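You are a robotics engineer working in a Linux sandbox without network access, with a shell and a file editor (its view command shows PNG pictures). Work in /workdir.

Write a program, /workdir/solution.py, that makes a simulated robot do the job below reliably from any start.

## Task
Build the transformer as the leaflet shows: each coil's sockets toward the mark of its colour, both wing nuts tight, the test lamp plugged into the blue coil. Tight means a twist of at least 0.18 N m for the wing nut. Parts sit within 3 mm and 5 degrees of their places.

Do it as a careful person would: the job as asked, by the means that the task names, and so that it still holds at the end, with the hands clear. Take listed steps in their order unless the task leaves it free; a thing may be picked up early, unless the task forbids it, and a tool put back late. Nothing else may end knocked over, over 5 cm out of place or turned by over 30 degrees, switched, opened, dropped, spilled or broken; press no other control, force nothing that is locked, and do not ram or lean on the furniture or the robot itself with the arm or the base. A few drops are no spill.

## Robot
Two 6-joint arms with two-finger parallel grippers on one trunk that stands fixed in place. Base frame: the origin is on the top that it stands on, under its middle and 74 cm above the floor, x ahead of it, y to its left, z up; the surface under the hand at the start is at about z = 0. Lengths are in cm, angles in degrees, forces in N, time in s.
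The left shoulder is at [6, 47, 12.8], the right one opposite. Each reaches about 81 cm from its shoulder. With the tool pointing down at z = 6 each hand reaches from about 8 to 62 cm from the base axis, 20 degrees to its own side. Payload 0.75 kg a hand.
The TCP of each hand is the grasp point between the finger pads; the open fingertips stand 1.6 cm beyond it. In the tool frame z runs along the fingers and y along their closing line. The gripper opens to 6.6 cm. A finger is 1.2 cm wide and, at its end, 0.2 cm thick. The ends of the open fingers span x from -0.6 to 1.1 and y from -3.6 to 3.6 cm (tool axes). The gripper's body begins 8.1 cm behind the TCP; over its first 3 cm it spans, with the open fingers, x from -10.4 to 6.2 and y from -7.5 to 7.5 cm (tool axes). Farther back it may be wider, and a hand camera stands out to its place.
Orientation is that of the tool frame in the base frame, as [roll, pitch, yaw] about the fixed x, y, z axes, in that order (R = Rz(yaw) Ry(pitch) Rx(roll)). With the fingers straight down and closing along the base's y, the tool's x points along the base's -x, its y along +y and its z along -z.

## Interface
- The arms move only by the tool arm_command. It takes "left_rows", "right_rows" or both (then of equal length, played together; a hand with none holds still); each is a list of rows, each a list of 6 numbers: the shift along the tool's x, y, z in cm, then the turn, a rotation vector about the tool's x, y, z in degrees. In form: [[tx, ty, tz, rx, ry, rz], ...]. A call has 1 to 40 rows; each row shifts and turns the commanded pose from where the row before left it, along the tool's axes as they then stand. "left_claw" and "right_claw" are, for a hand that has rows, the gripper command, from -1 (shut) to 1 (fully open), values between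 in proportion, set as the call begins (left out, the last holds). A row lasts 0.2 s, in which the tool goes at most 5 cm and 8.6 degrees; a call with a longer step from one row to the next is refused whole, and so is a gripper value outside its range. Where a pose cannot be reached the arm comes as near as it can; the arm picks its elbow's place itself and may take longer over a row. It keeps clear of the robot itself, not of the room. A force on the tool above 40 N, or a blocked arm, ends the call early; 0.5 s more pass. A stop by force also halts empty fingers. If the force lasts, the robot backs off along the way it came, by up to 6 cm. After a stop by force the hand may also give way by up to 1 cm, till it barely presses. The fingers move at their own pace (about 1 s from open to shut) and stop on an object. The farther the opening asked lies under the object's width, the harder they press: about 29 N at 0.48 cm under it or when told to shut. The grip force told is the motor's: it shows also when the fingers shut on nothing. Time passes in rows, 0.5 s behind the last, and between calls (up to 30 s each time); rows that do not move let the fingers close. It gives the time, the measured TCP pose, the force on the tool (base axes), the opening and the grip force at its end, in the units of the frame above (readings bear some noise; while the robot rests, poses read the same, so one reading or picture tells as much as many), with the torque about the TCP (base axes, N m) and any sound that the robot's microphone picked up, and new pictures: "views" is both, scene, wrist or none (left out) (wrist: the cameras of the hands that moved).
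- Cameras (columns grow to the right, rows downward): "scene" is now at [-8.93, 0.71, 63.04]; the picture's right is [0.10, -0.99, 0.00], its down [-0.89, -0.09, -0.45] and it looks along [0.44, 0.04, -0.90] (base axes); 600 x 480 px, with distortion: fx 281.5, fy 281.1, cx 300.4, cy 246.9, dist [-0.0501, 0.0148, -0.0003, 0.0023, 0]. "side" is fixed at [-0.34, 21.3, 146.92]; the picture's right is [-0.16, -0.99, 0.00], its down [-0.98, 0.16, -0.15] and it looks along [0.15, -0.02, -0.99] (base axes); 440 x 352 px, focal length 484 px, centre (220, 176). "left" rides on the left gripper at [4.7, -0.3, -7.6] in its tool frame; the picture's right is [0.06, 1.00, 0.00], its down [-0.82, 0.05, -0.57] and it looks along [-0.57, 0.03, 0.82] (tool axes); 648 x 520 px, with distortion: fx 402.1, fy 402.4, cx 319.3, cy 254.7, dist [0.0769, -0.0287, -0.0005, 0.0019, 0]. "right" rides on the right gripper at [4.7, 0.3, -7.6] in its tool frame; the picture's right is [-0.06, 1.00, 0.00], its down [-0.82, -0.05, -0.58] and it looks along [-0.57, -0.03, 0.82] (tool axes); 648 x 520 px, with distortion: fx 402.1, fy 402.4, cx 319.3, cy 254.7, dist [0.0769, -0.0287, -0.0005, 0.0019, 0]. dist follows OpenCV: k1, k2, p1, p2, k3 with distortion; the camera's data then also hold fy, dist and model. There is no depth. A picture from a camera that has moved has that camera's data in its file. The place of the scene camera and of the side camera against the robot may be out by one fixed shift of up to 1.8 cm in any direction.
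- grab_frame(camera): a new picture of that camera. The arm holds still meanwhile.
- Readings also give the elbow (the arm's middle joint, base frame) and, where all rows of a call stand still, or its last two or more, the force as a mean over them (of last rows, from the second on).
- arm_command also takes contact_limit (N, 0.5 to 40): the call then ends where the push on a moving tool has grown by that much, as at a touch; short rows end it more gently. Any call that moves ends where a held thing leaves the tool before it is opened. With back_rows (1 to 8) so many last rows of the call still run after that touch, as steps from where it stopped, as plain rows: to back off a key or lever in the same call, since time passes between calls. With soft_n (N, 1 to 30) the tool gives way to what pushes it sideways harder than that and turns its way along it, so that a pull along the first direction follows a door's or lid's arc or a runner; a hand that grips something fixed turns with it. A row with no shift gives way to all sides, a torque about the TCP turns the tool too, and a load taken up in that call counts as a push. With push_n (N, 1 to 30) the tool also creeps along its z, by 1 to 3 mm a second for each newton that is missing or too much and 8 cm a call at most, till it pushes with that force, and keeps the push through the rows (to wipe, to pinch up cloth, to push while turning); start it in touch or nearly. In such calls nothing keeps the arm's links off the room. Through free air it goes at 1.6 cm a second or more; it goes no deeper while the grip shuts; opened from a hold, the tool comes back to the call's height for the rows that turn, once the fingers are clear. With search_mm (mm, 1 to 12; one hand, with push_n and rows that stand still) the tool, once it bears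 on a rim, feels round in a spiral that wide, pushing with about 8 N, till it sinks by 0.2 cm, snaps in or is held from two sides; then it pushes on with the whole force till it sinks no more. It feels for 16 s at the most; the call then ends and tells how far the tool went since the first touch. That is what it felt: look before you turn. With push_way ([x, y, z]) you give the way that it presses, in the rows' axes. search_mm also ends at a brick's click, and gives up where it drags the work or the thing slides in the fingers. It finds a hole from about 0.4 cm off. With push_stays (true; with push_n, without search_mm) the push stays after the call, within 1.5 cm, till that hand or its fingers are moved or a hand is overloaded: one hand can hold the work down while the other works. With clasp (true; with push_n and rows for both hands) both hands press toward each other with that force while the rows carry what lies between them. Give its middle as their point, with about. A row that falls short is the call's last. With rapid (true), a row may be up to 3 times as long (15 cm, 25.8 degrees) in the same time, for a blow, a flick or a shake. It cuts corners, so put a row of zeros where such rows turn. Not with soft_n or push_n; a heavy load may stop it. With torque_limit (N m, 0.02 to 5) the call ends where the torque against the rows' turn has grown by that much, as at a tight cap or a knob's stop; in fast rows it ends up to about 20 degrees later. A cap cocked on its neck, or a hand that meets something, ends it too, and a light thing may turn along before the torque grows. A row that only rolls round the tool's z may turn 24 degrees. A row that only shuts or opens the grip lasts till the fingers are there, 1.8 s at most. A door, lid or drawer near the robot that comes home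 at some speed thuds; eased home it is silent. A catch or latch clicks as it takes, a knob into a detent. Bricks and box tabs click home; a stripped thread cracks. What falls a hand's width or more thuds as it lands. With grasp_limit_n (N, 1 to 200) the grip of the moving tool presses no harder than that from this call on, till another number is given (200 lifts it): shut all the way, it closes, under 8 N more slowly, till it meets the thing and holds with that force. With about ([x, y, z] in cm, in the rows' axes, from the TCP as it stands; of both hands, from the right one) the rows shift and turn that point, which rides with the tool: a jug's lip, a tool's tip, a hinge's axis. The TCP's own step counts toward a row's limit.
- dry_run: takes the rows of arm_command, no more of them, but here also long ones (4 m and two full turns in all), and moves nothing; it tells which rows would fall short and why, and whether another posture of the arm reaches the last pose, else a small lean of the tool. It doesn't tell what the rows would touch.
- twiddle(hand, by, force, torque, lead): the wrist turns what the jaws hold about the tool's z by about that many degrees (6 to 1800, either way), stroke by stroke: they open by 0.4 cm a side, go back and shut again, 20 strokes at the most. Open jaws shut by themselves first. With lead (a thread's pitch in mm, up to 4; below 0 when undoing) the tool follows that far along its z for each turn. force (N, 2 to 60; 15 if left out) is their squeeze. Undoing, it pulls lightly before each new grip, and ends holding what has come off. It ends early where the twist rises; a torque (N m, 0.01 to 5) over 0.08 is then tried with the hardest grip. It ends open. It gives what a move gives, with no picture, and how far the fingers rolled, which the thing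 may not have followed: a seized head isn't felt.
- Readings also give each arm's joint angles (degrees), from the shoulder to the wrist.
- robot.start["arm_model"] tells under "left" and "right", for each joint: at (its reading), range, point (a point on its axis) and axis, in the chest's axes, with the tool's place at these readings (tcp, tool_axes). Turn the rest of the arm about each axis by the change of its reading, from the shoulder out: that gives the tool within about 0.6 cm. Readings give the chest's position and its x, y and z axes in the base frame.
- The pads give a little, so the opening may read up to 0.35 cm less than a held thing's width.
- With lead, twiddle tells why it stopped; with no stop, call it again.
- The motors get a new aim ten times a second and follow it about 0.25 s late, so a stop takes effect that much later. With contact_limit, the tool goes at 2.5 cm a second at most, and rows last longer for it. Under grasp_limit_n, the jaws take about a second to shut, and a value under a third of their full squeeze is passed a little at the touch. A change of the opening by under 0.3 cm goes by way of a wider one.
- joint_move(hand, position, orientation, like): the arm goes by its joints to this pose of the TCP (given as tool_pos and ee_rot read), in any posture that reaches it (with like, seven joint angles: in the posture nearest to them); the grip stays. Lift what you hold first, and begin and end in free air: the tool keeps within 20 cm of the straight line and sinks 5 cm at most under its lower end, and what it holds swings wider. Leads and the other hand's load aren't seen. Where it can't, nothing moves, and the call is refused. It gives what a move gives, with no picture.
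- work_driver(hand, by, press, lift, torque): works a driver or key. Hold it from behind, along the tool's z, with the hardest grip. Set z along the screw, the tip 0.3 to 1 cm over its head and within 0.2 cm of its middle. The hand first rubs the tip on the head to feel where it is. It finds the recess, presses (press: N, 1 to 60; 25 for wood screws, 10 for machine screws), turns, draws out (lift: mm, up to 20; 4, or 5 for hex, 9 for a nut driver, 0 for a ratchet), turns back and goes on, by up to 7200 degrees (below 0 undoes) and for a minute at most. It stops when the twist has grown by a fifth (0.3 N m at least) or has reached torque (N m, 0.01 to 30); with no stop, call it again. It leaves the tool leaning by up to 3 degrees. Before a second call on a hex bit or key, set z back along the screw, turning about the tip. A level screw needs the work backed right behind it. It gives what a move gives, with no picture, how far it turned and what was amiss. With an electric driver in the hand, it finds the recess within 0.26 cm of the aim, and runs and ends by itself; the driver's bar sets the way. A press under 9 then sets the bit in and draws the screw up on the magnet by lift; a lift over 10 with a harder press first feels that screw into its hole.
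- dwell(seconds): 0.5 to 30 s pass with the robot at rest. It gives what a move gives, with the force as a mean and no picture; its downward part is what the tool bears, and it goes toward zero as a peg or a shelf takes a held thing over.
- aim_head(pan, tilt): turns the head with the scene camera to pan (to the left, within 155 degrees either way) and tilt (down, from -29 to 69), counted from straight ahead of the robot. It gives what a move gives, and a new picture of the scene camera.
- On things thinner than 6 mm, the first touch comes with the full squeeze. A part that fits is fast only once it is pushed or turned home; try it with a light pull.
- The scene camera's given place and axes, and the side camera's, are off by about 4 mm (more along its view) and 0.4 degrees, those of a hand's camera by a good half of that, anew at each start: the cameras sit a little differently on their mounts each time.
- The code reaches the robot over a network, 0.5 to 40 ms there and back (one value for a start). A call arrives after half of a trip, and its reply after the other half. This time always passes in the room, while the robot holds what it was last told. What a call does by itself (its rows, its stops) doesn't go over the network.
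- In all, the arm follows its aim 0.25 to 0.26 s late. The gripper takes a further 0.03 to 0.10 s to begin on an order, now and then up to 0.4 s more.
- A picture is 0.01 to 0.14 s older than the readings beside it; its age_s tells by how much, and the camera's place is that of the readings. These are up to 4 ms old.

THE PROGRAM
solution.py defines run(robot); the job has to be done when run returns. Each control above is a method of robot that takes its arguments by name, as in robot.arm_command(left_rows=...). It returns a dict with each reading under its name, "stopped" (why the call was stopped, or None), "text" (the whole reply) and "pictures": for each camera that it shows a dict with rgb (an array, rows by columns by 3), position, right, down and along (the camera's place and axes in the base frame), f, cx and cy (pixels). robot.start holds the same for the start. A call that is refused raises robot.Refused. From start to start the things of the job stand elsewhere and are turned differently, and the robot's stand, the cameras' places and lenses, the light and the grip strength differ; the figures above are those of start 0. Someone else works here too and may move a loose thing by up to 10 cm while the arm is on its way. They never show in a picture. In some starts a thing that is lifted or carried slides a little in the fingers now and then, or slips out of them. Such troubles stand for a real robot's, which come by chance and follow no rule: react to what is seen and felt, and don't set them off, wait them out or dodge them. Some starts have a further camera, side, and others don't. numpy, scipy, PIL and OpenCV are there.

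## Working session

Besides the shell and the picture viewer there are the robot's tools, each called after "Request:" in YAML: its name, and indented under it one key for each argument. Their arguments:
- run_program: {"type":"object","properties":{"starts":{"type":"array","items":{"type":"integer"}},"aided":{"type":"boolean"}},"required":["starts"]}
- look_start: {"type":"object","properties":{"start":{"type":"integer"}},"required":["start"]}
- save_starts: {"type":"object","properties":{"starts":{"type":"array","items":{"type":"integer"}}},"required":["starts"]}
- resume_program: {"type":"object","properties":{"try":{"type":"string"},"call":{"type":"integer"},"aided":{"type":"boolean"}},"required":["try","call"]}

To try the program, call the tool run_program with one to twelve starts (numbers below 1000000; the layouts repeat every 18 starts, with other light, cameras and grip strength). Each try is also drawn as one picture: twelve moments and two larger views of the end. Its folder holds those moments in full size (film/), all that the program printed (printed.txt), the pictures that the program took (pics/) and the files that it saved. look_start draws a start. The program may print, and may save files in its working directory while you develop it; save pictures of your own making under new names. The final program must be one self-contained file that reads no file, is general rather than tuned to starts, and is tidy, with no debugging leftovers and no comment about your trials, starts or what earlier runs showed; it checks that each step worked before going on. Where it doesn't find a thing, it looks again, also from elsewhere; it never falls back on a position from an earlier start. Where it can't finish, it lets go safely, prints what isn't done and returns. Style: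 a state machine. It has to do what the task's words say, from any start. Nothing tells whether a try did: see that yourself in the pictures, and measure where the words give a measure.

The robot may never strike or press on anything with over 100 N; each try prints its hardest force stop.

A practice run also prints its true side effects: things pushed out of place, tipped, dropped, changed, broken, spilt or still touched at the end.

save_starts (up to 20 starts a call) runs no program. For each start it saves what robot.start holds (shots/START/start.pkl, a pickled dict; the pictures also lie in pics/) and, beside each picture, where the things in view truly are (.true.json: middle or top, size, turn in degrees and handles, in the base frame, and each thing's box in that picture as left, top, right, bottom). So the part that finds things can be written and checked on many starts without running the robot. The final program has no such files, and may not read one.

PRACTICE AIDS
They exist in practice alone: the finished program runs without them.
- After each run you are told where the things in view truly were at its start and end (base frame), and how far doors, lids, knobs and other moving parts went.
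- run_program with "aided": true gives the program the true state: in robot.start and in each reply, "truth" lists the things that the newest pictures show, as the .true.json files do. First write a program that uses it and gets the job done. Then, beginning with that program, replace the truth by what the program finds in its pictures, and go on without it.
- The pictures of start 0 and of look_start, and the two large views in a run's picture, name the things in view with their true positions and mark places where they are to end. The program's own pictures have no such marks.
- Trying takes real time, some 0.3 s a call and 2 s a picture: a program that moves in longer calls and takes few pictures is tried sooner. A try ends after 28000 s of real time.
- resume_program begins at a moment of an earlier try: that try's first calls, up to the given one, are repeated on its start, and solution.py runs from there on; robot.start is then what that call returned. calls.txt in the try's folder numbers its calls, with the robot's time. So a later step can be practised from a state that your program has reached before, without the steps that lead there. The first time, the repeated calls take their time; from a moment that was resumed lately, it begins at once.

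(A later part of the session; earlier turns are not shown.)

```bash
cd /workdir; cat src/20_view.py
```

```text
# ------------------------------------------------------------------------------------------ pictures

class View:
    """One picture with its camera's model. Points are in the camera's frame."""

    def __init__(self, camera, picture):
        self.camera, self.image = camera, np.asarray(picture["rgb"]).astype(np.float32)
        u, _, v = np.linalg.svd(np.array([picture["right"], picture["down"], picture["along"]], float).T)
        self.told = pose(picture["position"], u @ v)
        self.focal = np.array([picture["f"], picture.get("fy", picture["f"])])
        self.centre = np.array([picture["cx"], picture["cy"]])
        self.dist = np.array(picture.get("dist", np.zeros(5)), float)
        self.size = np.array(self.image.shape[1::-1])
        self.covered = np.zeros(self.image.shape[:2], np.uint8)
        self.cache = {}

    def pixel(self, points):
        flat = np.clip(points[..., :2] / np.maximum(points[..., 2:], 0.3), -1.8, 1.8)
        (x, y), (k1, k2, p1, p2, k3) = np.moveaxis(flat, -1, 0), self.dist
        r = np.minimum(x * x + y * y, 2.0)
        gain = 1 + r * (k1 + r * (k2 + r * k3))
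        bent = [x * gain + 2 * p1 * x * y + p2 * (r + 2 * x * x), y * gain + p1 * (r + 2 * y * y) + 2 * p2 * x * y]
        return np.stack(bent, -1) * self.focal + self.centre

    def project(self, T, rows):
        """Pixels and picture normals of a thing's edge rows, and the pixels' change with a step of its pose T."""
        points = apply(T, rows[:, :3])
        pixels = self.pixel(points)
        along = unit(self.pixel(points + 0.01 * rows[:, 3:6] @ T[:3, :3].T) - pixels)
        depth = np.maximum(points[:, 2:], 0.3)
        slope = np.zeros((len(rows), 2, 3))
        slope[:, [0, 1], [0, 1]] = self.focal / depth
        slope[:, :, 2] = -self.focal * points[:, :2] / depth ** 2
        swing = np.radians(np.cross((points - T[:3, 3])[:, None], slope))
        return pixels, along[:, ::-1] * [-1, 1], np.concatenate([slope, swing], 2)

    def shows(self, points, fingers=False):
        """Which points fall into the picture and aren't behind the camera's own fingers."""
        pixels = self.pixel(points)
        inside = (points[:, 2] > 2) & (pixels > 4).all(1) & (pixels < self.size - 5).all(1)
        if not fingers:
            inside[inside] = self.at(self.covered, pixels[inside]) == 0
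        return inside

    def at(self, layer, pixels, *which):
        column, row = np.moveaxis(np.clip(pixels + 0.5, 0, self.size - 1).astype(np.int32), -1, 0)
        return layer[(*which, row, column)]

    def cover_fingers(self, mount, width):
        self.covered[:] = 0
        for side in (1, -1):
            corners = apply(inv(mount), finger_outline(width, side))
            outline = self.pixel(np.concatenate([np.linspace(a, b, 8) for a, b in zip(corners, corners[1:])]))
            far = outline[-1] + 8 * (outline[-1] - outline[-3])
            outline = np.r_[outline, [far, [far[0], 2000], [outline[0, 0], 2000]]]
            cv2.fillPoly(self.covered, [np.round(outline).astype(np.int32)], 1)
        self.covered = cv2.dilate(self.covered, np.ones((11, 11), np.uint8))
        self.cache = {}

    def nearest_edges(self, pixels, normals, signs, sigma):
        """For each pixel: offset of the likeliest edge along its normal, trust in it, and how well it fits."""
        reach = int(2.5 * np.max(sigma) + 3)
        offsets, taps = np.arange(-reach, reach + 1), np.linspace(-2.4, 2.4, 4)
        grid = (pixels[:, None, None] + offsets[:, None, None] * normals[:, None, None]
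                + taps[:, None] * (normals[:, ::-1] * [1, -1])[:, None, None])
        colours = cv2.remap(self.image, grid.reshape(len(pixels), -1, 2).astype(np.float32), None,
                            cv2.INTER_LINEAR, borderMode=cv2.BORDER_REPLICATE)
        colours = colours.reshape(*grid.shape[:3], 3).mean(2)
        change = (colours[:, 2:] - colours[:, :-2]) / 2
        strength = np.sqrt((change ** 2).mean(2)) * (signs[:, None] * change.sum(2) >= 0)
        before, here, after = strength[:, :-2], strength[:, 1:-1], strength[:, 2:]
        peak = (here > before) & (here >= after)
        place = offsets[2:-2] + peak * 0.5 * (before - after) / np.minimum(before - 2 * here + after, -1e-6)
        contrast = (here / (1.2 + 0.025 * colours[:, 2:-2].mean(2))) ** 2
        merit = peak * contrast / (1 + contrast) * np.sqrt(here / np.maximum(here.max(1, keepdims=True), 1e-6))
        merit *= np.exp(-0.5 * (place / np.reshape(sigma, (-1, 1))) ** 2)
        best = np.arange(len(pixels)), merit.argmax(1)
        return place[best], merit[best] / (merit.sum(1) + 0.1), merit[best]

    def layers(self, blur):
        """Pictures of edge strength in eight directions, then of the four colours, for coarse searches."""
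        if blur not in self.cache:
            smooth = cv2.GaussianBlur(self.image, (0, 0), 0.7)
            grey = smooth.mean(2)
            dx, dy = (cv2.Sobel(smooth, -1, i, 1 - i) / 8 for i in (1, 0))
            xx, xy, yy = (dx * dx).mean(2), (dx * dy).mean(2), (dy * dy).mean(2)
            layers = []
            for angle in np.arange(8) * np.pi / 8:
                c, s = np.float32([np.cos(angle), np.sin(angle)])
                across = np.maximum(c * c * xx + 2 * c * s * xy + s * s * yy, 0)
                excess = np.maximum(np.sqrt(across) - 2 * np.sqrt(np.maximum(xx + yy - across, 0)), 0)
                contrast = (excess / (1.5 + 0.03 * grey)) ** 2 * (self.covered == 0)
                layer = cv2.dilate(contrast / (1 + contrast), np.ones((2 * blur + 1,) * 2, np.uint8))
                layer = cv2.GaussianBlur(layer, (0, 0), blur)
                layers.append(layer - 0.6 * cv2.blur(layer, (12 * blur + 1,) * 2))
            red, green, blue = np.moveaxis(smooth, 2, 0)
            ground = np.percentile(grey[self.covered == 0], 90) + 1
            for measure in ((red - np.maximum(green, blue)) / (red + 20) / 0.45,
                            (blue - np.maximum(red, green)) / (blue + 20) / 0.3,
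                            (0.45 - grey / ground) / 0.15, (grey / ground - 0.55) / 0.25):
                layers.append(np.clip(measure, 0, 1))
            layers = np.array(layers, np.float32)
            layers[:, self.covered > 0] = layers[:, [0, -1]] = layers[:, :, [0, -1]] = 0.05
            self.cache[blur] = layers
        return self.cache[blur]

    def support(self, pixels, normals, weights, blur):
        """How much edge there is under each of many placings of the same edge pieces."""
        direction = np.round(np.arctan2(normals[:, 1], normals[:, 0]) * 8 / np.pi).astype(int) % 8
        return self.at(self.layers(blur), pixels, direction) @ weights / weights.sum()

    def colour(self, pixels, colours, blur):
        return self.at(self.layers(blur), pixels, 8 + np.asarray(colours, int)).mean(-1)
```

```bash
cd /workdir; cat src/30_belief.py
```

```text
# -------------------------------------------------------------------------------------------- belief

HANDS = ("left", "right")
OTHER = dict(zip(HANDS, HANDS[::-1]))
JOINT_ERRORS = np.array([1.0, 0.8, 1.0, 2.0, 2.0, 3.0])
ARM_RESIDUE = spread(0.06, 0.15)
READING_NOISE = spread(0.012, 0.02)
PICTURE_ERROR = spread(0.012, 0.08)
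FRESH, FRESH_STAND = spread([0.4, 0.4, 0.02], [0.1, 0.1, 4]), spread([3, 3, 0.02], [0.1, 0.1, 4])
LEANING = spread(0.6, [12, 12, 8])
FOUND, CONVINCED, CERTAIN = 0.5, 0.15, 0.45
BLURS = (8, 5, 3, 2)
DRAWS = np.random.default_rng(0).normal(size=(30000, 7)).astype(np.float32)
DRAWS[0] = 0


def seen(name, fits):
    """Whether a picture's fits, each a share of edges found and their weight, show a thing."""
    return name in fits and fits[name][0] >= FOUND


def pooled(fits, names):
    """The mean fit of some things and their whole weight."""
    shares, weights = np.reshape([fits[name] for name in names if name in fits], (-1, 2)).T
    return shares @ weights / max(weights.sum(), 1e-9), weights.sum()


class Belief:
    """One Gaussian estimate of the things' poses, the cameras' mounts and the errors of the arms' readings.

    Poses come with their change for a step of the whole estimate. A held thing is kept in its tool's frame.
    """

    def __init__(self, arms, mounts):
        self.arms, self.holder, self.known, self.ghosts = arms, {}, set(), []
        self.value, sigmas = {"scene": np.zeros(6)}, [spread(1.0, 0.5)]
        for hand in HANDS:
            self.value.update({(hand, "joints"): np.zeros(6), (hand, "residue"): np.zeros(6),
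                               (hand, "mount"): mounts[hand]})
            sigmas += [JOINT_ERRORS, ARM_RESIDUE, spread(0.25, 0.25)]
        self.value.update({name: np.eye(4) for name in SHAPES})
        self.slot = {key: slice(6 * i, 6 * i + 6) for i, key in enumerate(self.value)}
        self.cov = np.diag(np.r_[np.concatenate(sigmas), np.zeros(6 * len(SHAPES))] ** 2)
        self.still = np.zeros(len(self.cov))

    def entry(self, key, step=None):
        change, value = np.zeros((6, len(self.cov))), self.value[key]
        change[:, self.slot[key]] = np.eye(6)
        if step is not None:
            value = value + step[self.slot[key]] if value.ndim == 1 else nudged(value, step[self.slot[key]])
        return value, change

    def shift(self, step):
        self.value = {key: self.entry(key, step)[0] for key in self.value}

    @staticmethod
    def chain(outer, inner):
        (A, dA), (B, dB) = outer, inner
        return A @ B, lever(A[:3, :3] @ B[:3, 3]) @ dA + both(A) @ dB

    @staticmethod
    def between(frame, thing):
        (A, dA), (B, dB) = frame, thing
        return inv(A) @ B, both(A).T @ (dB - lever(B[:3, 3] - A[:3, 3]) @ dA)

    def tool(self, hand, step=None):
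        arm = self.arms[hand]
        (joints, d_joints), (residue, d_residue) = (self.entry((hand, k), step) for k in ("joints", "residue"))
        return nudged(arm.reading, arm.jacobian @ joints + residue), arm.jacobian @ d_joints + d_residue

    def reading_error(self, hand, jacobian):
        return jacobian @ self.value[hand, "joints"] + self.value[hand, "residue"]

    def camera(self, view, step=None):
        if view.camera in HANDS:
            return self.chain(self.tool(view.camera, step), self.entry((view.camera, "mount"), step))
        error, change = self.entry("scene", step)
        return nudged(view.told, error), change

    def thing(self, name, step=None):
        if name in HANDS:
            return self.tool(name, step)
        own = self.entry(name, step)
        return self.chain(self.tool(self.holder[name], step), own) if name in self.holder else own

    def __getitem__(self, name):
        return self.thing(name)[0]

    def relative(self, name, base):
        return inv(self[base]) @ self[name]

    def doubt(self, name, against):
        """Standard deviations of one thing's pose in another's frame."""
        change = self.between(self.thing(against), self.thing(name))[1]
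        return np.sqrt(np.maximum(np.diag(change @ self.cov @ change.T), 0))

    def restate(self, key, value, change):
        """Makes an entry a function of the present estimate."""
        self.value[key] = value
        rows = change @ self.cov
        corner = rows @ change.T
        self.cov[self.slot[key]], self.cov[:, self.slot[key]] = rows, rows.T
        self.cov[self.slot[key], self.slot[key]] = corner

    def leeway(self, sigmas, axes):
        """The covariance of one step that several entries share, each by a matrix of its own."""
        ways = np.zeros((len(self.cov), 6))
        for key, matrix in axes.items():
            ways[self.slot[key]] = matrix
        return ways * np.square(sigmas) @ ways.T

    def loosen(self, key, sigmas):
        self.cov = self.cov + self.leeway(sigmas, {key: np.eye(6)})

    def work(self):
        """The stand and the parts that rest on it."""
        parts = self.known.intersection(PARTS).difference(self.holder)
        return ["stand"] + [name for name in parts if distance(
            np.array([[SHAPES["stand"].lo, SHAPES["stand"].hi]]), self.relative(name, "stand")[None, :3, 3]) < 0]

    def sway(self, shift, turn):
        """The covariance of the work sliding on the board as one."""
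        axes = {name: lever(self[name][:3, 3] - self["stand"][:3, 3]) for name in self.work()}
        return self.leeway(spread([shift, shift, 0], [0, 0, turn]), axes)

    def jostled(self, touched=None):
        """Allows for the work having been pushed, and for its parts having shifted within their play."""
        self.cov = self.cov + self.sway(0.04, 0.3)
        for name in self.work()[1:]:
            self.loosen(name, spread([0.025, 0.025, 0], [0, 0, 0.8]) * (2.5 if name == touched else 1))

    def mount(self, name, base, place, sigmas):
        """Starts a lying thing's estimate afresh, at a place on another thing or, without one, in the base frame."""
        fixed = place, np.zeros((6, len(self.cov)))
        self.holder.pop(name, None)
        self.known.add(name)
        self.restate(name, *(self.chain(self.thing(base), fixed) if base else fixed))
        self.cov += self.leeway(sigmas, {name: lever(-self[name][:3, :3] @ SHAPES[name].middle)})

    def forget(self, name):
        self.detach(name)
        self.known.discard(name)

    def attach(self, name, hand):
        self.restate(name, *self.between(self.tool(hand), self.thing(name)))
        self.holder[name] = hand

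    def detach(self, name):
        self.restate(name, *self.thing(name))
        self.holder.pop(name, None)

    def tell(self, change, error, sigmas):
        """Takes in a measurement: change @ step should equal error."""
        rows = change @ self.cov
        gain = np.linalg.solve(rows @ change.T + np.diag(np.square(sigmas)), rows).T
        self.shift(gain @ error)
        self.cov -= gain @ rows

    def moved(self, hand, step):
        """What the joints' errors don't explain is forgotten as the hand moves on."""
        kept = np.exp(-norm(step[:3]) / 15 - norm(step[3:]) / 90)
        value, change = self.entry((hand, "residue"))
        self.restate((hand, "residue"), kept * value, kept * change)
        self.loosen((hand, "residue"), ARM_RESIDUE * np.sqrt(1 - kept ** 2) + READING_NOISE * step.any())

    def blockers(self, view, step=None):
        """Boxes and poses in the camera's frame of all that may hide something."""
        into = inv(self.camera(view, step)[0])
        found = {name: (SHAPES[name].boxes, into @ self.thing(name, step)[0]) for name in self.known - {"board"}}
        for hand in set(HANDS) - {view.camera}:
            found[hand] = hand_boxes(self.arms[hand].width) + [[-0.2], [0.2]], into @ self.tool(hand, step)[0]
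        return found

    def visible(self, view, names, step=None):
        """The edge rows that the picture should show of each of these things."""
        blockers, camera, found = self.blockers(view, step), self.camera(view, step), {}
        for name in names:
            T = self.between(camera, self.thing(name, step))[0]
            rows = finger_edges(self.arms[name].width) if name in HANDS else SHAPES[name].edges(inv(T)[:3, 3])
            rows = rows[view.shows(apply(T, rows[:, :3]), fingers=name in HANDS)]
            for other, (boxes, B) in blockers.items():
                if other != name and name not in HANDS and len(rows):
                    rows = rows[~hidden(boxes, inv(B)[:3, 3], apply(inv(B) @ T, rows[:, :3]))]
            if len(rows) >= 8:
                found[name] = rows
        return found

    def refine(self, view, names, step, sigmas):
        """Fits the things' edges from a first step on. Gives the step, its information, and each thing's fit."""
        information, fits, size = np.zeros_like(self.cov), {}, len(self.cov)
        for turn, sigma in enumerate(sigmas):
            if turn in (0, len(sigmas) - 2):
                edges = self.visible(view, names, step)
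            information, pull, camera, fits = np.zeros((size, size)), np.zeros(size), self.camera(view, step), {}
            for name, rows in edges.items():
                T, change = self.between(camera, self.thing(name, step))
                pixels, normals, slopes = view.project(T, rows)
                offset, trust, merit = view.nearest_edges(pixels, normals, rows[:, 7], sigma)
                A, weight = np.einsum("ni,nij->nj", normals, slopes), rows[:, 6] * trust / sigma ** 2
                H = A.T @ (A * weight[:, None])
                damping = np.linalg.inv(np.eye(6) + H * PICTURE_ERROR ** 2)
                information += change.T @ damping @ H @ change
                pull += change.T @ damping @ A.T @ (weight * offset)
                fits[name] = (merit @ rows[:, 6] / rows[:, 6].sum(), rows[:, 6].sum())
            step = self.cov @ np.linalg.solve(np.eye(size) + information @ self.cov, pull + information @ step)
        return step, information, fits

    def first_steps(self, view, names, count):
        """Starts for a fit, from a search, coarse to fine, over the main ways in which the estimate may be wrong."""
        edges, camera, parts = self.visible(view, names), self.camera(view), []
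        if not edges or not count:
            return [self.still] * bool(edges)
        for name, rows in edges.items():
            T, change = self.between(camera, self.thing(name))
            pixels, normals, slopes = view.project(T, rows)
            parts.append((pixels, normals, slopes @ change, rows[:, 6]))
        total = sum(map(len, edges.values()))
        some = np.linspace(0, total - 1, min(total, 160)).astype(int)
        pixels, normals, slopes, weights = (np.concatenate(part)[some] for part in zip(*parts))
        values, vectors = np.linalg.eigh(self.cov)
        root = vectors * np.sqrt(np.maximum(values, 0))
        across = np.einsum("ni,nij->nj", normals, slopes) @ root * np.sqrt(weights / weights.sum())[:, None]
        _, sizes, ways = np.linalg.svd(across, full_matrices=False)
        if sizes[0] < 1.2:
            return [self.still]
        sizes, basis = sizes[:7] + 1e-6, root @ ways[:7].T
        moves = np.float32(slopes @ basis).reshape(-1, 7).T
        cells = {blur: np.maximum(3 * sizes / blur, 1).prod() for blur in BLURS}
        blurs = [blur for blur, finer in zip(BLURS, BLURS[1:]) if cells[finer] > len(DRAWS) / 4] + [BLURS[-1]]
        trials = 1.2 * DRAWS[:int(50 + 6 * cells[blurs[0]])]
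        for blur in blurs:
            placings = np.float32(pixels) + (trials @ moves).reshape(len(trials), -1, 2)
            score, best = view.support(placings, normals, weights, blur) - 0.004 * norm(trials) ** 2, []
            for _ in range(count if blur == blurs[-1] else 30):
                best.append(trials[score.argmax()])
                score[norm((trials - best[-1]) * sizes) < 2 * blur] = -9
            trials = np.float32(np.array(best)[:, None] + DRAWS[:500] * np.minimum(0.7 * blur / sizes, 0.8))
            trials = trials.reshape(-1, 7)
        return [self.still] + [basis @ trial for trial in best]

    def surprise(self, step):
        """The square of a step's length in standard deviations."""
        return step @ np.linalg.solve(self.cov + 1e-6 * np.eye(len(step)), step)

    def attempt(self, view, names, count):
        """The best fit of a group of things, as refine gives it."""
        def merit(result):
            step, _, fits = result
            return sum((fit - 0.3) * weight for fit, weight in fits.values()) - 0.3 * self.surprise(step)

        results = [self.refine(view, names, step, (4, 3, 2, 1.5, 1.2, 1, 1))
                   for step in self.first_steps(view, names, count)]
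        return max(results, key=merit, default=(self.still, None, {}))

    def absorb(self, view, names, count, leeways=(), rate=None, enough=0.0):
        """Takes in what the picture shows of those things of a group that fit. Gives each one's fit.

        Unless rate finds the fits good enough, ever wider leeways are tried, each at a penalty, and the best is kept.
        """
        cov, tried = self.cov, []
        for penalty, leeway in ((0, 0), *leeways):
            self.cov = cov + leeway
            result = self.attempt(view, names, max(count, 6 * bool(penalty)))
            fit, surprise = rate(result[2]) if rate else 0, self.surprise(result[0])
            tried.append((fit - penalty - 0.003 * surprise, self.cov, result))
            if fit > enough and surprise < 12:
                break
        _, self.cov, (step, information, fits) = max(tried, key=lambda item: item[0])
        DEBUG("widened", view.camera, names[:1], np.array([t[0] for t in tried])) if max(t[0] for t in tried) > tried[0][0] else 0
        good = [name for name in fits if seen(name, fits)]
        if good:
            if len(good) < len(fits):
                step, information, better = self.refine(view, good, step, (2, 1.5, 1, 1))
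                fits.update(better)
            self.shift(step)
            cov = self.cov @ np.linalg.inv(np.eye(len(step)) + information @ self.cov)
            self.cov = (cov + cov.T) / 2
        return fits

    def observe(self, view, unsure=()):
        """Fits a picture: first the things that lie where they did, then each unsure one by itself."""
        def rate(fits):
            fit, weight = pooled(fits, work)
            return (fit * weight + 10 * FOUND) / (weight + 10)

        unsure, work = [name for name in unsure if name in self.known], self.work()
        own = {(view.camera, "residue") if view.camera in HANDS else view.camera: np.eye(6)}
        leeways = [(penalty, self.sway(shift, turn) + self.leeway(spread(shift, turn), own))
                   for penalty, shift, turn in ((0.05, 0.15, 0.5), (0.1, 0.6, 1.5))]
        lying = [name for name in SHAPES if name in self.known - {*SCENERY, *unsure, *self.holder}]
        fits = self.absorb(view, lying, 3, leeways, rate, 0.65)
        for name in unsure:
            fits.update(self.absorb(view, [name], 5))
        return fits

    def follow(self, view, name, shift, turn):
        """Fits a held thing. If it fits badly, it may have slid or swung between the fingers. Gives its fit."""
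        self.loosen(name, spread([shift, 0.25 * shift, shift], [0.4 * turn, turn, 0.4 * turn]))
        pivot = {name: lever(self.value[name][:3, 3] - Z)}
        leeways = [(penalty, self.leeway(spread([slide, 0, slide], [0, swing, 0]), pivot))
                   for penalty, slide, swing in ((0.04, 0.3, 4), (0.07, 0.8, 6), (0.08, 0.5, 15))]
        return self.absorb(view, [name], 8, leeways, lambda fits: pooled(fits, [name])[0], 0.9)

    def search(self, view, name, rest, area):
        """Likely poses, best first, of a thing that lies like rest, turned any way, within an area (lo, hi)."""
        shape, camera, body = SHAPES[name], self.camera(view)[0], apply(rest, SHAPES[name].points)
        into, level, radius = inv(camera), body[:, 2].min(), norm(body[:, :2]).max()
        small = radius < 2.7
        blur, cell, count = 1 if view.camera == "scene" else 3 - small, max(6.0, radius / 2), 12 if small else 5
        layers, saved = view.layers(blur), view.layers(blur).copy()
        for other, (boxes, T) in self.blockers(view).items():
            for box in boxes + [[-0.15], [0.15]] if other != name and other in PARTS + HANDS else ():
                corners = apply(T, box[CORNERS, range(3)])
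                if corners[:, 2].min() > 1 and apply(camera, corners)[:, 2].max() > level + 0.5:
                    blank = np.zeros_like(view.covered)
                    cv2.fillConvexPoly(blank, cv2.convexHull(np.int32(view.pixel(corners))), 1)
                    layers[:, blank > 0] = 0.05
        spots, found = np.c_[shape.spots[:, :3], np.tile(X, (len(shape.spots), 1))], []
        for x, y in itertools.product(*(np.arange(lo + cell / 2, hi + cell / 2, cell) for lo, hi in zip(*area))):
            grain = 1.6 * blur * norm(apply(into, [x, y, level])) / view.focal[0]
            ticks = np.arange(-cell / 2, cell / 2, grain)
            moves = np.stack(np.meshgrid(ticks, ticks, 0), -1).reshape(-1, 3)
            if not view.shows(apply(into, [x, y, level] + moves)).any():
                continue
            period = 180 if shape.symmetric and tilt_of(rest) < 1 else 360
            for yaw in np.linspace(0, period, int(np.radians(period) * radius / grain / 1.8) + 2)[:-1]:
                W = pose([x, y, 0], rot(Z, yaw)) @ rest
                rows = shape.edges(inv(into @ W)[:3, 3])
                rows = rows[::len(rows) // 90 + 1]
                pixels, normals, slopes = view.project(into @ W, np.r_[rows[:, :6], spots])
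                pixels = pixels + np.tensordot(moves @ into[:3, :3].T, slopes[..., :3], (1, 2))
                score = view.support(pixels[:, :len(rows)], normals[:len(rows)], rows[:, 6], blur)
                if len(spots):
                    score *= 0.3 + 0.7 * view.colour(pixels[:, len(rows):], shape.spots[:, 3], blur)
                found.append((score.max(), grain, shifted(W, moves[score.argmax()])))
        layers[:] = saved
        best, probes = [], shape.points[::9]
        for _, grain, T in sorted(found, key=lambda item: -item[0]):
            if all(norm(apply(T, probes) - apply(B, probes)).mean() > 3 * grain for B in best):
                best.append(T)
            if len(best) == count:
                break
        return best

    def colour_agrees(self, view, name):
        spots = SHAPES[name].spots[SHAPES[name].spots[:, 3] <= BLUE]
        points = apply(inv(self.camera(view)[0]) @ self[name], spots[:, :3])
        shown = view.shows(points)
        return not shown.any() or view.colour(view.pixel(points[shown]), spots[shown, 3], 2) > 0.3

    def evidence(self, views, name, guess):
        """How strongly pictures of one moment speak for a guess (as mount takes it). Takes them in if they do."""
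        self.mount(name, *guess)
        total = 0.0
        for view in views:
            fit, weight = self.absorb(view, [name], 3 * (guess[2] is LEANING)).get(name, (0, 0))
            if view is views[0] and (fit < FOUND or not self.colour_agrees(view, name)):
                return 0.0
            total += (fit - FOUND) * weight / SHAPES[name].weight
        return total * np.sqrt(3 / len(views))

    def note_ghost(self, name):
        """Notes that a thing's pose didn't stand a closer look, which counts against finding it so again."""
        self.ghosts.append((kind_of(name), apply(self[name], SHAPES[name].frame)))

    def ghosts_like(self, name):
        shape = SHAPES[name]
        return sum(distance(shape.boxes, apply(inv(self[name]), points), np.max) < 0.6
                   for kind, points in self.ghosts if kind == kind_of(name))

    def discover(self, views, name, guesses=(), rests=(), may_lean=False):
        """Looks for a thing afresh: at some guesses, then at rests, each with its area. Gives the evidence."""
        self.forget(name)
        value, cov, rated, slants = dict(self.value), self.cov.copy(), [(0, None, None)], []

        def rate(guess, first, credit=0.0):
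            order = sorted(views, key=lambda other: other is not first)
            credit += self.evidence(order, name, guess)
            rated.append((credit - 0.12 * self.ghosts_like(name), order, guess))
            DEBUG("cand", name, first.camera, "%.2f" % rated[-1][0], self[name], guess[2] is LEANING) if rated[-1][0] > max(0.12, max(r[0] for r in rated[:-1]) + .02) and (len(views) > 1 or may_lean) else 0
            self.value, self.cov = dict(value), cov.copy()

        def uncertain(_):
            return all(evidence < CERTAIN for evidence, _, _ in rated)

        for guess in guesses:
            where = self[guess[0]] @ guess[1]
            rate(guess, min(views, key=lambda view: norm(gap(self.camera(view)[0], where)[:3])), 0.1)
        for (rest, area), view in itertools.takewhile(uncertain, itertools.product(rests, views)):
            for rank, T in enumerate(self.search(view, name, rest, area)):
                place = inv(self["stand"]) @ T
                rate((None, T, FRESH_STAND) if name == "stand" else ("stand", place, FRESH), view)
                slants += [(place, view)] if may_lean and rank < 3 else []
        for place, view in itertools.takewhile(uncertain, slants):
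            rate(("stand", place, LEANING), view, -0.13)
        evidence, order, guess = max(rated, key=lambda item: item[0])
        if evidence < CONVINCED:
            self.forget(name)
            return 0
        self.evidence(order, name, guess)
        return evidence
```

```bash
cd /workdir; cat src/40_arm.py src/50_plan.py
```

```text
# ---------------------------------------------------------------------------------------------- arms

JOINTS = [0, 1, 3, 4, 5, 6]
FRICTION_LEAD = np.array([[0.09, 0.45, 0.2, 0.1, 0.1, 0.12], [-0.09, -0.7, -0.4, -0.1, -0.1, -0.12]])
LOADED = np.array([0, 1, 1, 0, 0, 0])
JOINT_SCATTER = 0.08
STILL = [0.0] * 6
FULL_OPENING = 6.6


def hand_pose(p, yaw, lean=(0, 0, 0)):
    return pose(p, rot(lean) @ rot(Z, yaw) @ DOWN)


class Arm:
    """One arm's kinematics, its last readings, and the pose that it is commanded to."""

    def __init__(self, hand, start):
        model, chest = start["arm_model"][hand], pose(start["chest position"], np.transpose(start["chest axes"]))
        self.hand, self.side = hand, 1 if hand == "left" else -1
        self.zero, self.limits = np.array(model["at"])[JOINTS], np.array(model["range"])[JOINTS].T
        self.points = apply(chest, model["point"])[JOINTS]
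        self.axes = unit(np.array(model["axis"])[JOINTS]) @ chest[:3, :3].T
        self.tip = chest @ pose(model["tcp"], rot(rotvec(np.transpose(model["tool_axes"]))))
        self.read(start)
        self.command, self.friction = self.reading, FRICTION_LEAD.copy()

    def read(self, reply):
        position, angles, joints, self.width, self.grip, force, moment = (reply[f"{self.hand}_{key}"] for key in (
            "tool_pos", "ee_rot", "joint angles", "grip_width", "grip_force", "contact_force", "moment"))
        self.reading = pose(position, Rotation.from_euler("xyz", angles, degrees=True).as_matrix())
        self.joints, self.force, self.moment = np.array(joints)[JOINTS], np.array(force), np.array(moment)
        self.jacobian = self.forward(self.joints)[1]

    def forward(self, joints):
        """The tool's pose and its step for a degree of each joint."""
        G, points, axes = np.eye(4), [], []
        for point, axis, angle in zip(self.points, self.axes, joints - self.zero):
            points.append(apply(G, point))
            axes.append(G[:3, :3] @ axis)
            R = rot(axis, angle)
            G = G @ pose(point - R @ point, R)
        T = G @ self.tip
        return T, np.r_[np.radians(np.cross(axes, T[:3, 3] - points)).T, np.transpose(axes)]

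    def lean_and_yaw(self, T):
        """A tool's attitude, with the yaw counted in the range that the last joint can reach."""
        axis = np.cross(-Z, T[:3, 2])
        lean = unit(axis) * np.degrees(np.arctan2(norm(axis), -T[2, 2]))
        outward = T[:2, 3] - self.points[0, :2]
        middle = np.degrees(np.arctan2(outward[1], outward[0]))
        return lean, middle + wrap(yaw_of(rot(-lean) @ T[:3, :3] @ DOWN) - middle)

    def reaches(self, T):
        """Whether the arm takes a pose with its joints well within their ranges."""
        outward = T[:2, 3] - self.points[0, :2]
        swing = -self.side * np.degrees(np.arctan2(outward[1], outward[0]))
        joints = np.array([swing, 10, 75, 0, 95, swing + self.side * self.lean_and_yaw(T)[1]])
        for _ in range(25):
            here, jacobian = self.forward(joints)
            step = np.linalg.solve(jacobian.T @ jacobian + 1e-4 * np.eye(6), jacobian.T @ gap(T, here))
            joints = joints + step * min(1, 30 / max(np.abs(step).max(), 1e-9))
            if np.abs(step).max() < 0.05:
                room = np.minimum(joints - self.limits[0], self.limits[1] - joints)
                return (room > [5, 5, 18, 5, 5, 8]).all() and joints[4] > 15
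        return False

    def line(self, A, B, stride):
        """Poses from A (left out) to B, as far apart as a row may go."""
        (lean0, yaw0), (lean1, yaw1) = self.lean_and_yaw(A), self.lean_and_yaw(B)
        turn = np.hypot(norm(lean1 - lean0), yaw1 - yaw0)
        count = int(max(norm(B[:3, 3] - A[:3, 3]) / stride, turn / 7.5)) + 1
        return [hand_pose(A[:3, 3] + t * (B[:3, 3] - A[:3, 3]), yaw0 + t * (yaw1 - yaw0), lean0 + t * (lean1 - lean0))
                for t in np.arange(1, count + 1) / count]

    def rows(self, poses):
        """The rows that take the command through these poses."""
        rows = []
        for B in poses:
            step = gap(B, self.command)
            rolling = norm(step[:3]) + norm(np.cross(step[3:], B[:3, 2])) < 1e-6
            count = int(max(norm(step[:3]) / 4.8, norm(step[3:]) / (23.5 if rolling else 8.4))) + 1
            for _ in range(count):
                rows.append((both(self.command).T @ step / count).tolist())
                self.command = nudged(self.command, step / count)
        return rows

    def roll_left(self):
        """How far the tool can still turn clockwise."""
        return self.limits[1, 5] + np.sign(self.jacobian[3:, 5] @ self.reading[:3, 2]) * -self.joints[5] - 6

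    def twist(self):
        """The torque against a clockwise turn of the tool."""
        return -self.moment @ self.reading[:3, 2]

    def lead(self):
        """By how much the command is ahead of each joint."""
        return np.linalg.solve(self.jacobian, gap(self.command, self.reading))

    def lead_for(self, motion, lead):
        """The leads that just overcome friction for joints that are to move, and leave the others at rest."""
        upper, lower = self.friction
        margin = np.minimum(0.3, (upper - lower) / 2)
        resting = np.clip(lead, lower + margin, upper - margin)
        return np.where(np.abs(motion) < 0.02, resting, np.where(motion > 0, upper, lower))

    def learn(self, asked, moved):
        """Corrects the leads at which the joints break loose, after a move in free air."""
        went = np.abs(moved) > 0.1
        rising = np.where(went, moved, asked) > 0
        surplus = self.lead() - np.where(rising, *self.friction)
        surplus *= np.where(went, 1, 1.5 * (surplus * asked > 0)) * (0.3 + 0.2 * LOADED)
        self.friction += np.where([rising, ~rising], 1, np.where(LOADED, 0.5 * went, 1)) * surplus
        excess = np.maximum(np.diff(self.friction, axis=0) - 0.7 * np.diff(FRICTION_LEAD, axis=0), 0)
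        self.friction += excess * [[0.5], [-0.5]]


class Trouble(Exception):
    """A step didn't work."""


class Stopped(Trouble):
    """A move ended early."""


class Lost(Trouble):
    """A thing isn't where it was thought to be."""

    def __init__(self, name, what):
        super().__init__(f"the {name} {what}")
        self.name = name


class Rig:
    """The robot as the job uses it. Poses are true ones, as the belief has them."""

    def __init__(self, robot):
        self.robot, self.heard = robot, ""
        self.arms = {hand: Arm(hand, robot.start) for hand in HANDS}
        views = {hand: View(hand, robot.start["pictures"][hand]) for hand in HANDS}
        self.belief = Belief(self.arms, {hand: inv(self.arms[hand].reading) @ views[hand].told for hand in HANDS})
        for hand in HANDS:
            self.belief.absorb(views[hand], [hand], 3)

    def call(self, control, **arguments):
        reply = getattr(self.robot, control)(**arguments)
        self.heard += str(reply.get("heard", ""))
        for hand, arm in self.arms.items():
            before = arm.reading
            arm.read(reply)
            self.belief.moved(hand, gap(arm.reading, before))
        return reply

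    def picture(self, camera):
        view = View(camera, self.robot.grab_frame(camera=camera)["pictures"][camera])
        if camera in HANDS:
            view.cover_fingers(self.belief.value[camera, "mount"], self.arms[camera].width)
        return view

    def send(self, hand, poses, pause=1, opening=None, **options):
        """Commands poses as the readings have them."""
        arm = self.arms[hand]
        if opening is not None:
            options[hand + "_claw"] = float(np.clip(2 * opening / FULL_OPENING - 1, -1, 1))
        rows = (arm.rows(poses) if poses else []) + [STILL] * pause
        for first in range(0, len(rows), 40):
            reply = self.call("arm_command", **{hand + "_rows": rows[first:first + 40]}, **options)
            if reply["stopped"] or "out of reach" in reply["text"]:
                arm.command = arm.reading
                raise Stopped(f"the {hand} arm was stopped: {reply['stopped'] or 'out of reach'}")

    def go(self, hand, *goals, stride=3.0, **options):
        """Moves through poses in free air, with the joints' friction allowed for."""
        arm, path, poses = self.arms[hand], [self.belief[hand]], []
        for goal in goals:
            path += arm.line(path[-1], goal, stride)
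        joints, jacobian, lead = arm.joints, arm.jacobian, arm.lead()
        for A, B in zip(path, path[1:]):
            motion = np.linalg.solve(jacobian.T @ jacobian + 1e-4 * np.eye(6), jacobian.T @ gap(B, A))
            joints = joints + motion
            jacobian, lead = arm.forward(joints)[1], arm.lead_for(motion, lead)
            poses.append(nudged(B, jacobian @ lead - self.belief.reading_error(hand, jacobian)))
        self.send(hand, poses, **options)
        arm.learn(0 * motion, motion * (np.abs(motion) > 0.25))

    def step(self, hand, goal, point, weights, free=True):
        """One short move of a point toward its goal. Joints that would add more scatter than help stay at rest."""
        arm, tool = self.arms[hand], self.belief[hand]
        measure = weights[:, None] * lever(point - tool[:3, 3])
        effect, error = measure @ arm.jacobian, measure @ gap(goal, tool)
        choices = []
        for used in itertools.product((0, 1), repeat=6):
            A = effect * used
            asked = np.linalg.solve(A.T @ A + 1e-4 * np.eye(6), A.T @ error)
            choices.append((norm(A @ asked - error) ** 2 + JOINT_SCATTER ** 2 * (A * A).sum(), asked))
        asked, before = min(choices, key=lambda choice: choice[0])[1], arm.reading
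        lead = arm.lead_for(asked, arm.lead())
        shares = np.linspace(0, 1, int(norm(arm.jacobian[:3] @ asked) / 0.6) + 2)[1:]
        self.send(hand, [nudged(before, arm.jacobian @ (lead + share * asked)) for share in shares])
        if free:
            arm.learn(asked, np.linalg.solve(arm.jacobian, gap(arm.reading, before)))
        return asked.any()

    def miss(self, hand, goal, point, weights):
        tool = self.belief[hand]
        return norm(weights * (lever(point - tool[:3, 3]) @ gap(goal, tool)))

    def settle(self, hand, goal, point, weights, tolerance, tries=6):
        for _ in range(tries):
            if self.miss(hand, goal, point, weights) < tolerance or not self.step(hand, goal, point, weights):
                break

    def roll(self, hand, degrees, stride, **options):
        """Turns the tool about its own axis, clockwise as seen from the wrist."""
        shares = np.linspace(0, 1, int(abs(degrees) / stride) + 2)[1:]
        self.send(hand, [self.arms[hand].command @ turned(share * degrees) for share in shares], **options)

    def ease(self, hand):
        """Takes off a push that would move the hand once the fingers let go."""
        arm = self.arms[hand]
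        resting = arm.lead_for(np.zeros(6), arm.lead())
        if np.abs(resting - arm.lead()).max() > 0.4:
            self.send(hand, [nudged(arm.reading, arm.jacobian @ resting)])

    def grip(self, hand, opening):
        self.send(hand, [], pause=2 + int(abs(opening - self.arms[hand].width) / 3), opening=opening)
# ------------------------------------------------------------------------------------------ planning

Handle = collections.namedtuple("Handle", "centre axis width bite cost")
Seat = collections.namedtuple("Seat", "base place entry")
Grasp = collections.namedtuple("Grasp", "hand handle tool pickup opening seat")
FINGERTIPS, WRIST, REACH = 1.62, 20.0, 59.0
TRUNK = np.array([[[-6.0, -6, 0], [6, 6, 60]]])
UPRIGHT_ENOUGH = -0.56
EASY, DEAD_END = 3, 12
COST = operator.itemgetter(0)

WINGS, HUB = Handle([0, 0, 1.15], Y, 3.4, 0.8, 0), Handle([0, 0, 0.6], X, 1.5, 0.25, 1)
HANDLES = {"core": [Handle([0, k * LIMB, 5.1], Y, 2.0, 1.0, 0) for k in (1, -1)],
           "coil": [Handle([0, 0, 3.2], axis, 5.2, 1.0, 0) for axis in (X, Y)],
           "yoke": [Handle([0, y, 1], axis, 2.0, 0.65, abs(y) / 2) for axis in (X, Z) for y in (0, 2, -2, 3.8, -3.8)],
           "bar": [Handle([0, y, 0.4], X, 2.0, 0.3, abs(y) / 2) for y in (0, 2.5, -2.5, 5, -5)],
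           "nut": [WINGS, HUB],
           "lamp": [Handle([0, 0, 0.95], Y, 3.6, 0.6, 0), Handle([0, 0, 0.95], X, 1.66, 0.6, 0)]}

# How the fingers may come round a handle: their spare opening, their slant toward one side, the cost.
ENTRIES = ((1.6, 0, 0), (1.0, 0, 0.3), (0.6, 0, 1), (1.2, 15, 1.2), (1.2, -15, 1.2), (1.6, 27, 2), (1.6, -27, 2))


def screwed(name, seat):
    return name in NUTS and seat.base == "stand"


def plugged(seat):
    return seat.base == "blue coil"


def suits(name, grasp):
    """Whether a grasp is upright enough for what is to be done at its seat."""
    if screwed(name, grasp.seat):
        return grasp.handle is WINGS and tilt_of(grasp.pickup) > 179
    return tilt_of(grasp.tool) > 159 or not plugged(grasp.seat)


def variants(name, seat, step=45):
    """A seat in all the turns in which the thing may sit in it."""
    yaws = range(0, 180, step) if screwed(name, seat) else (0, 180) if SHAPES[name].symmetric else (0,)
    return [seat._replace(place=seat.place @ turned(yaw)) for yaw in yaws]


class Planner:
    """Chooses grasps and paths that are in reach and clear of the things."""

    def __init__(self, rig):
        self.arms, self.belief = rig.arms, rig.belief

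    def goal(self, seat):
        return self.belief[seat.base] @ seat.place

    def clearance(self, boxes, T, skip=()):
        """How far boxes at a pose are from the lying things and the robot's trunk."""
        corners = apply(T, boxes[:, CORNERS, range(3)].reshape(-1, 3))
        lo, hi, least = corners.min(0) - 4, corners.max(0) + 4, distance(TRUNK, corners)
        for name in self.belief.known - {"board", *skip, *self.belief.holder}:
            shape, B = SHAPES[name], self.belief[name]
            points = apply(B, shape.frame)
            if (points.min(0) < hi).all() and (points.max(0) > lo).all():
                least = min(least, distance(boxes, apply(inv(T), points)),
                            distance(shape.boxes, apply(inv(B), corners)))
        return least

    def room(self, boxes, T, skip=()):
        """The same with the board and the table."""
        lowest = apply(T, boxes[:, CORNERS, range(3)])[..., 2].min()
        return min(self.clearance(boxes, T, skip), lowest - self.ground(T[:3, 3]))

    def ground(self, point):
        """The level of the board, or beside it of the table."""
        board = self.belief["board"]
        on_board = (np.abs(apply(inv(board), point))[:2] < SHAPES["board"].hi[:2] + 1).all()
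        return board[2, 3] - (0 if on_board else BOARD_TOP)

    def stretch(self, hand, T):
        """The distance of the wrist from the shoulder."""
        return norm(T[:3, 3] - WRIST * T[:3, 2] - self.arms[hand].points[1])

    def in_reach(self, hand, T):
        """A pose leaned toward the shoulder as far as the arm needs."""
        axis = unit(np.cross(T[:3, 3] - self.arms[hand].points[1], Z))
        for _ in range(30):
            if self.stretch(hand, T) < REACH - 1:
                break
            T = nudged(T, np.r_[0, 0, 0, 2 * axis])
        return T

    def strain(self, hand, T, lift):
        """The cost of holding the tool at a pose and lifting it from there."""
        lean, stretch = 180 - tilt_of(T), self.stretch(hand, raised(T, lift))
        return lean / 60 + max(stretch - 54, 0) ** 2 / 20 if lean < 56 and stretch < REACH else np.inf

    def crowding(self, name, T, opening):
        """The cost of what is near the hand at a pose."""
        room = self.room(hand_boxes(opening), T, [name])
        return 6 * max(0.25 - room, 0) if room > -0.1 else np.inf

    def best_entry(self, name, here, grasp, entries):
        """The cost and the grasp for the best way of bringing the fingers round a handle."""
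        best, centre = (np.inf, grasp), pose(apply(inv(grasp.tool), grasp.handle.centre))
        for spare, slant, cost in entries:
            if cost < best[0]:
                pickup = grasp.tool @ centre @ pose(R=rot(X, slant)) @ inv(centre)
                opening = min(grasp.handle.width + spare, FULL_OPENING)
                cost += self.crowding(name, here @ pickup, opening)
                best = min(best, (cost, grasp._replace(pickup=pickup, opening=opening)), key=COST)
        return best

    def pickups(self, name, here, entries):
        """The grasps, with their costs and still without a seat, that take a thing up from a pose."""
        found = []
        for handle, lean, way in itertools.product(HANDLES[kind_of(name)], range(-180, 180, 10), (1, -1)):
            closing, along = way * handle.axis, rot(handle.axis, lean) @ (X if handle.axis is Z else -Z)
            for share in (1, 0.7, 0.3) if (here[:3, :3] @ along)[2] < UPRIGHT_ENOUGH else ():
                tool = pose(handle.centre + along * (share * handle.bite - FINGERTIPS),
                            np.array([np.cross(closing, along), closing, along]).T)
                cost, grasp = self.best_entry(name, here, Grasp(None, handle, tool, tool, None, None), entries)
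                found += [(cost + handle.cost + 1.5 * (1 - share) + self.strain(hand, here @ grasp.pickup, 2),
                           grasp._replace(hand=hand)) for hand in HANDS]
                if cost == 0:
                    break
        return [(cost, grasp) for cost, grasp in found if cost < np.inf]

    def best_grasp(self, name, here, pickups, seats):
        """The cost and the grasp that best takes a thing from a pose to one of the seats."""
        found, best = [], (np.inf, None)
        for seat, goal in ((seat, self.goal(seat)) for seat in seats):
            for cost, grasp in pickups:
                grasp, end = grasp._replace(seat=seat), goal @ grasp.tool
                if end[2, 2] < UPRIGHT_ENOUGH and suits(name, grasp):
                    facing = end[:2, 0] @ unit(self.arms[grasp.hand].points[0, :2] - goal[:2, 3])
                    found.append((cost + self.strain(grasp.hand, end, seat.entry + 1) - 0.3 * facing, grasp, end))
        for cost, grasp, end in sorted(found, key=COST):
            if cost < best[0]:
                cost += self.crowding(name, end, grasp.handle.width + 0.3)
            if cost < best[0] and all(self.arms[grasp.hand].reaches(T) for T in (here @ grasp.pickup, end)):
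                best = cost, grasp
        return best

    def spots(self, name, toward):
        """Lists of free places for leaving a thing on its way toward a point, one list for each attitude."""
        shape, board, here = SHAPES[name], self.belief["board"], self.belief[name][:3, 3]
        if name == "lamp" and "lamp holder" in self.belief.known:
            yield [Seat("lamp holder", pose(), PIN_LENGTH)]
        for attitude in attitudes(name):
            yaws = range(0, 180 if shape.symmetric and tilt_of(attitude) < 1 else 360, 45)
            places = [pose([x, y, 0], rot(Z, yaw)) @ attitude
                      for x in np.arange(-10, 11, 2.5) for y in np.arange(-25, 26, 2.5) for yaw in yaws]
            places.sort(key=lambda T: norm(apply(board, T[:3, 3]) - [here, toward]).sum())
            free = (Seat("board", place, 0.5) for place in places
                    if (np.abs(apply(place, shape.frame))[:, :2] < SHAPES["board"].hi[:2] - 1).all()
                    and self.clearance(shape.boxes, board @ place, [name]) > 2.5)
            yield list(itertools.islice(free, 0, 180, 3))

    def next_grasp(self, name, seat):
        """The grasp that takes a thing to its seat, or else to a place and an attitude that are nearer to that."""
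        here, goals = self.belief[name], variants(name, seat)
        pickups = self.pickups(name, here, ENTRIES)
        best = self.best_grasp(name, here, pickups, goals)
        for spots in self.spots(name, self.goal(seat)[:3, 3]) if pickups and best[0] > EASY else ():
            for spot, there in ((spot, self.goal(spot)) for spot in spots):
                cost, grasp = self.best_grasp(name, here, pickups, variants(name, spot))
                if cost + 2 < best[0]:
                    onward = self.best_grasp(name, there, self.pickups(name, there, ENTRIES[:1]), goals)[0]
                    best = min(best, (cost + 2 + min(onward, DEAD_END), grasp), key=COST)
            if best[1]:
                break
            goals = [turn for spot in spots[::4] for turn in variants(name, spot)] + goals
        if not best[1]:
            raise Lost(name, "seems to lie where no grasp takes it to its place")
        return best[1]

    def nearest_spot(self, name, grasp):
        """A place for leaving a held thing."""
        def cost(seat):
            T = self.goal(seat) @ inv(self.belief.value[name])
            if not self.arms[grasp.hand].reaches(T):
                return np.inf
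            swing = abs(gap(T, self.belief[grasp.hand])[5])
            return self.strain(grasp.hand, T, 2) + self.crowding(name, T, grasp.handle.width + 1) + swing / 180

        for spots in self.spots(name, self.belief[name][:3, 3]):
            seat = min((turn for spot in spots for turn in variants(name, spot)), key=cost, default=None)
            if seat and cost(seat) < np.inf:
                return seat
        raise Trouble(f"there is no place to leave the {name}")

    def viewpoint(self, point, away):
        """A hand, and its pose, whose camera looks at a point from about that far off, past the things."""
        around, found = point + np.array([X, -X, Y, -Y]) * 1.5, []
        for hand, yaw, more in itertools.product(HANDS, range(0, 360, 30), (0, 4, 8)):
            mount, upright = self.belief.value[hand, "mount"], hand_pose(point, yaw)
            T = self.in_reach(hand, shifted(upright, point - apply(upright @ mount, (away + more) * Z)))
            if self.room(hand_boxes(FULL_OPENING), T) > 2 and self.arms[hand].reaches(T):
                hiding = sum(hidden(SHAPES[name].boxes, apply(inv(self.belief[name]), (T @ mount)[:3, 3]),
                                    apply(inv(self.belief[name]), around)).sum() for name in self.belief.known)
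                swing = abs(gap(T, self.belief[hand])[5])
                found.append((hiding + more / 8 + 3 * self.strain(hand, T, 0) + swing / 360, hand, T))
        if not found:
            raise Trouble("no hand gets near enough for a closer look")
        return min(found, key=COST)[1:]

    def route(self, hand, goal, width):
        """Poses that rise, pass over the things and come down on a goal."""
        arm, start, belief = self.arms[hand], self.belief[hand], self.belief
        bodies = [(hand_boxes(width), np.eye(4))]
        bodies += [(SHAPES[name].boxes, belief.value[name]) for name, by in belief.holder.items() if by == hand]
        line, rises = [start] + arm.line(start, goal, 1.5), []
        for T in line:
            rise = 0.0
            while rise < 18 and min(self.room(boxes, self.in_reach(hand, raised(T, rise)) @ B)
                                    for boxes, B in bodies) < 1.3:
                rise += 0.75
            rises.append(rise)
        if max(rises) == 0:
            return [goal]
        rises = np.array([max(rises[max(i - 1, 0):i + 2]) for i in range(len(line))])
        ridge = [0]
        while ridge[-1] < len(line) - 1:
            slopes = (rises[ridge[-1] + 1:] - rises[ridge[-1]]) / np.arange(1, len(line) - ridge[-1])
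            ridge.append(len(line) - 1 - slopes[::-1].argmax())
        return [self.in_reach(hand, raised(line[i], rises[i])) for i in ridge] + [goal]
```

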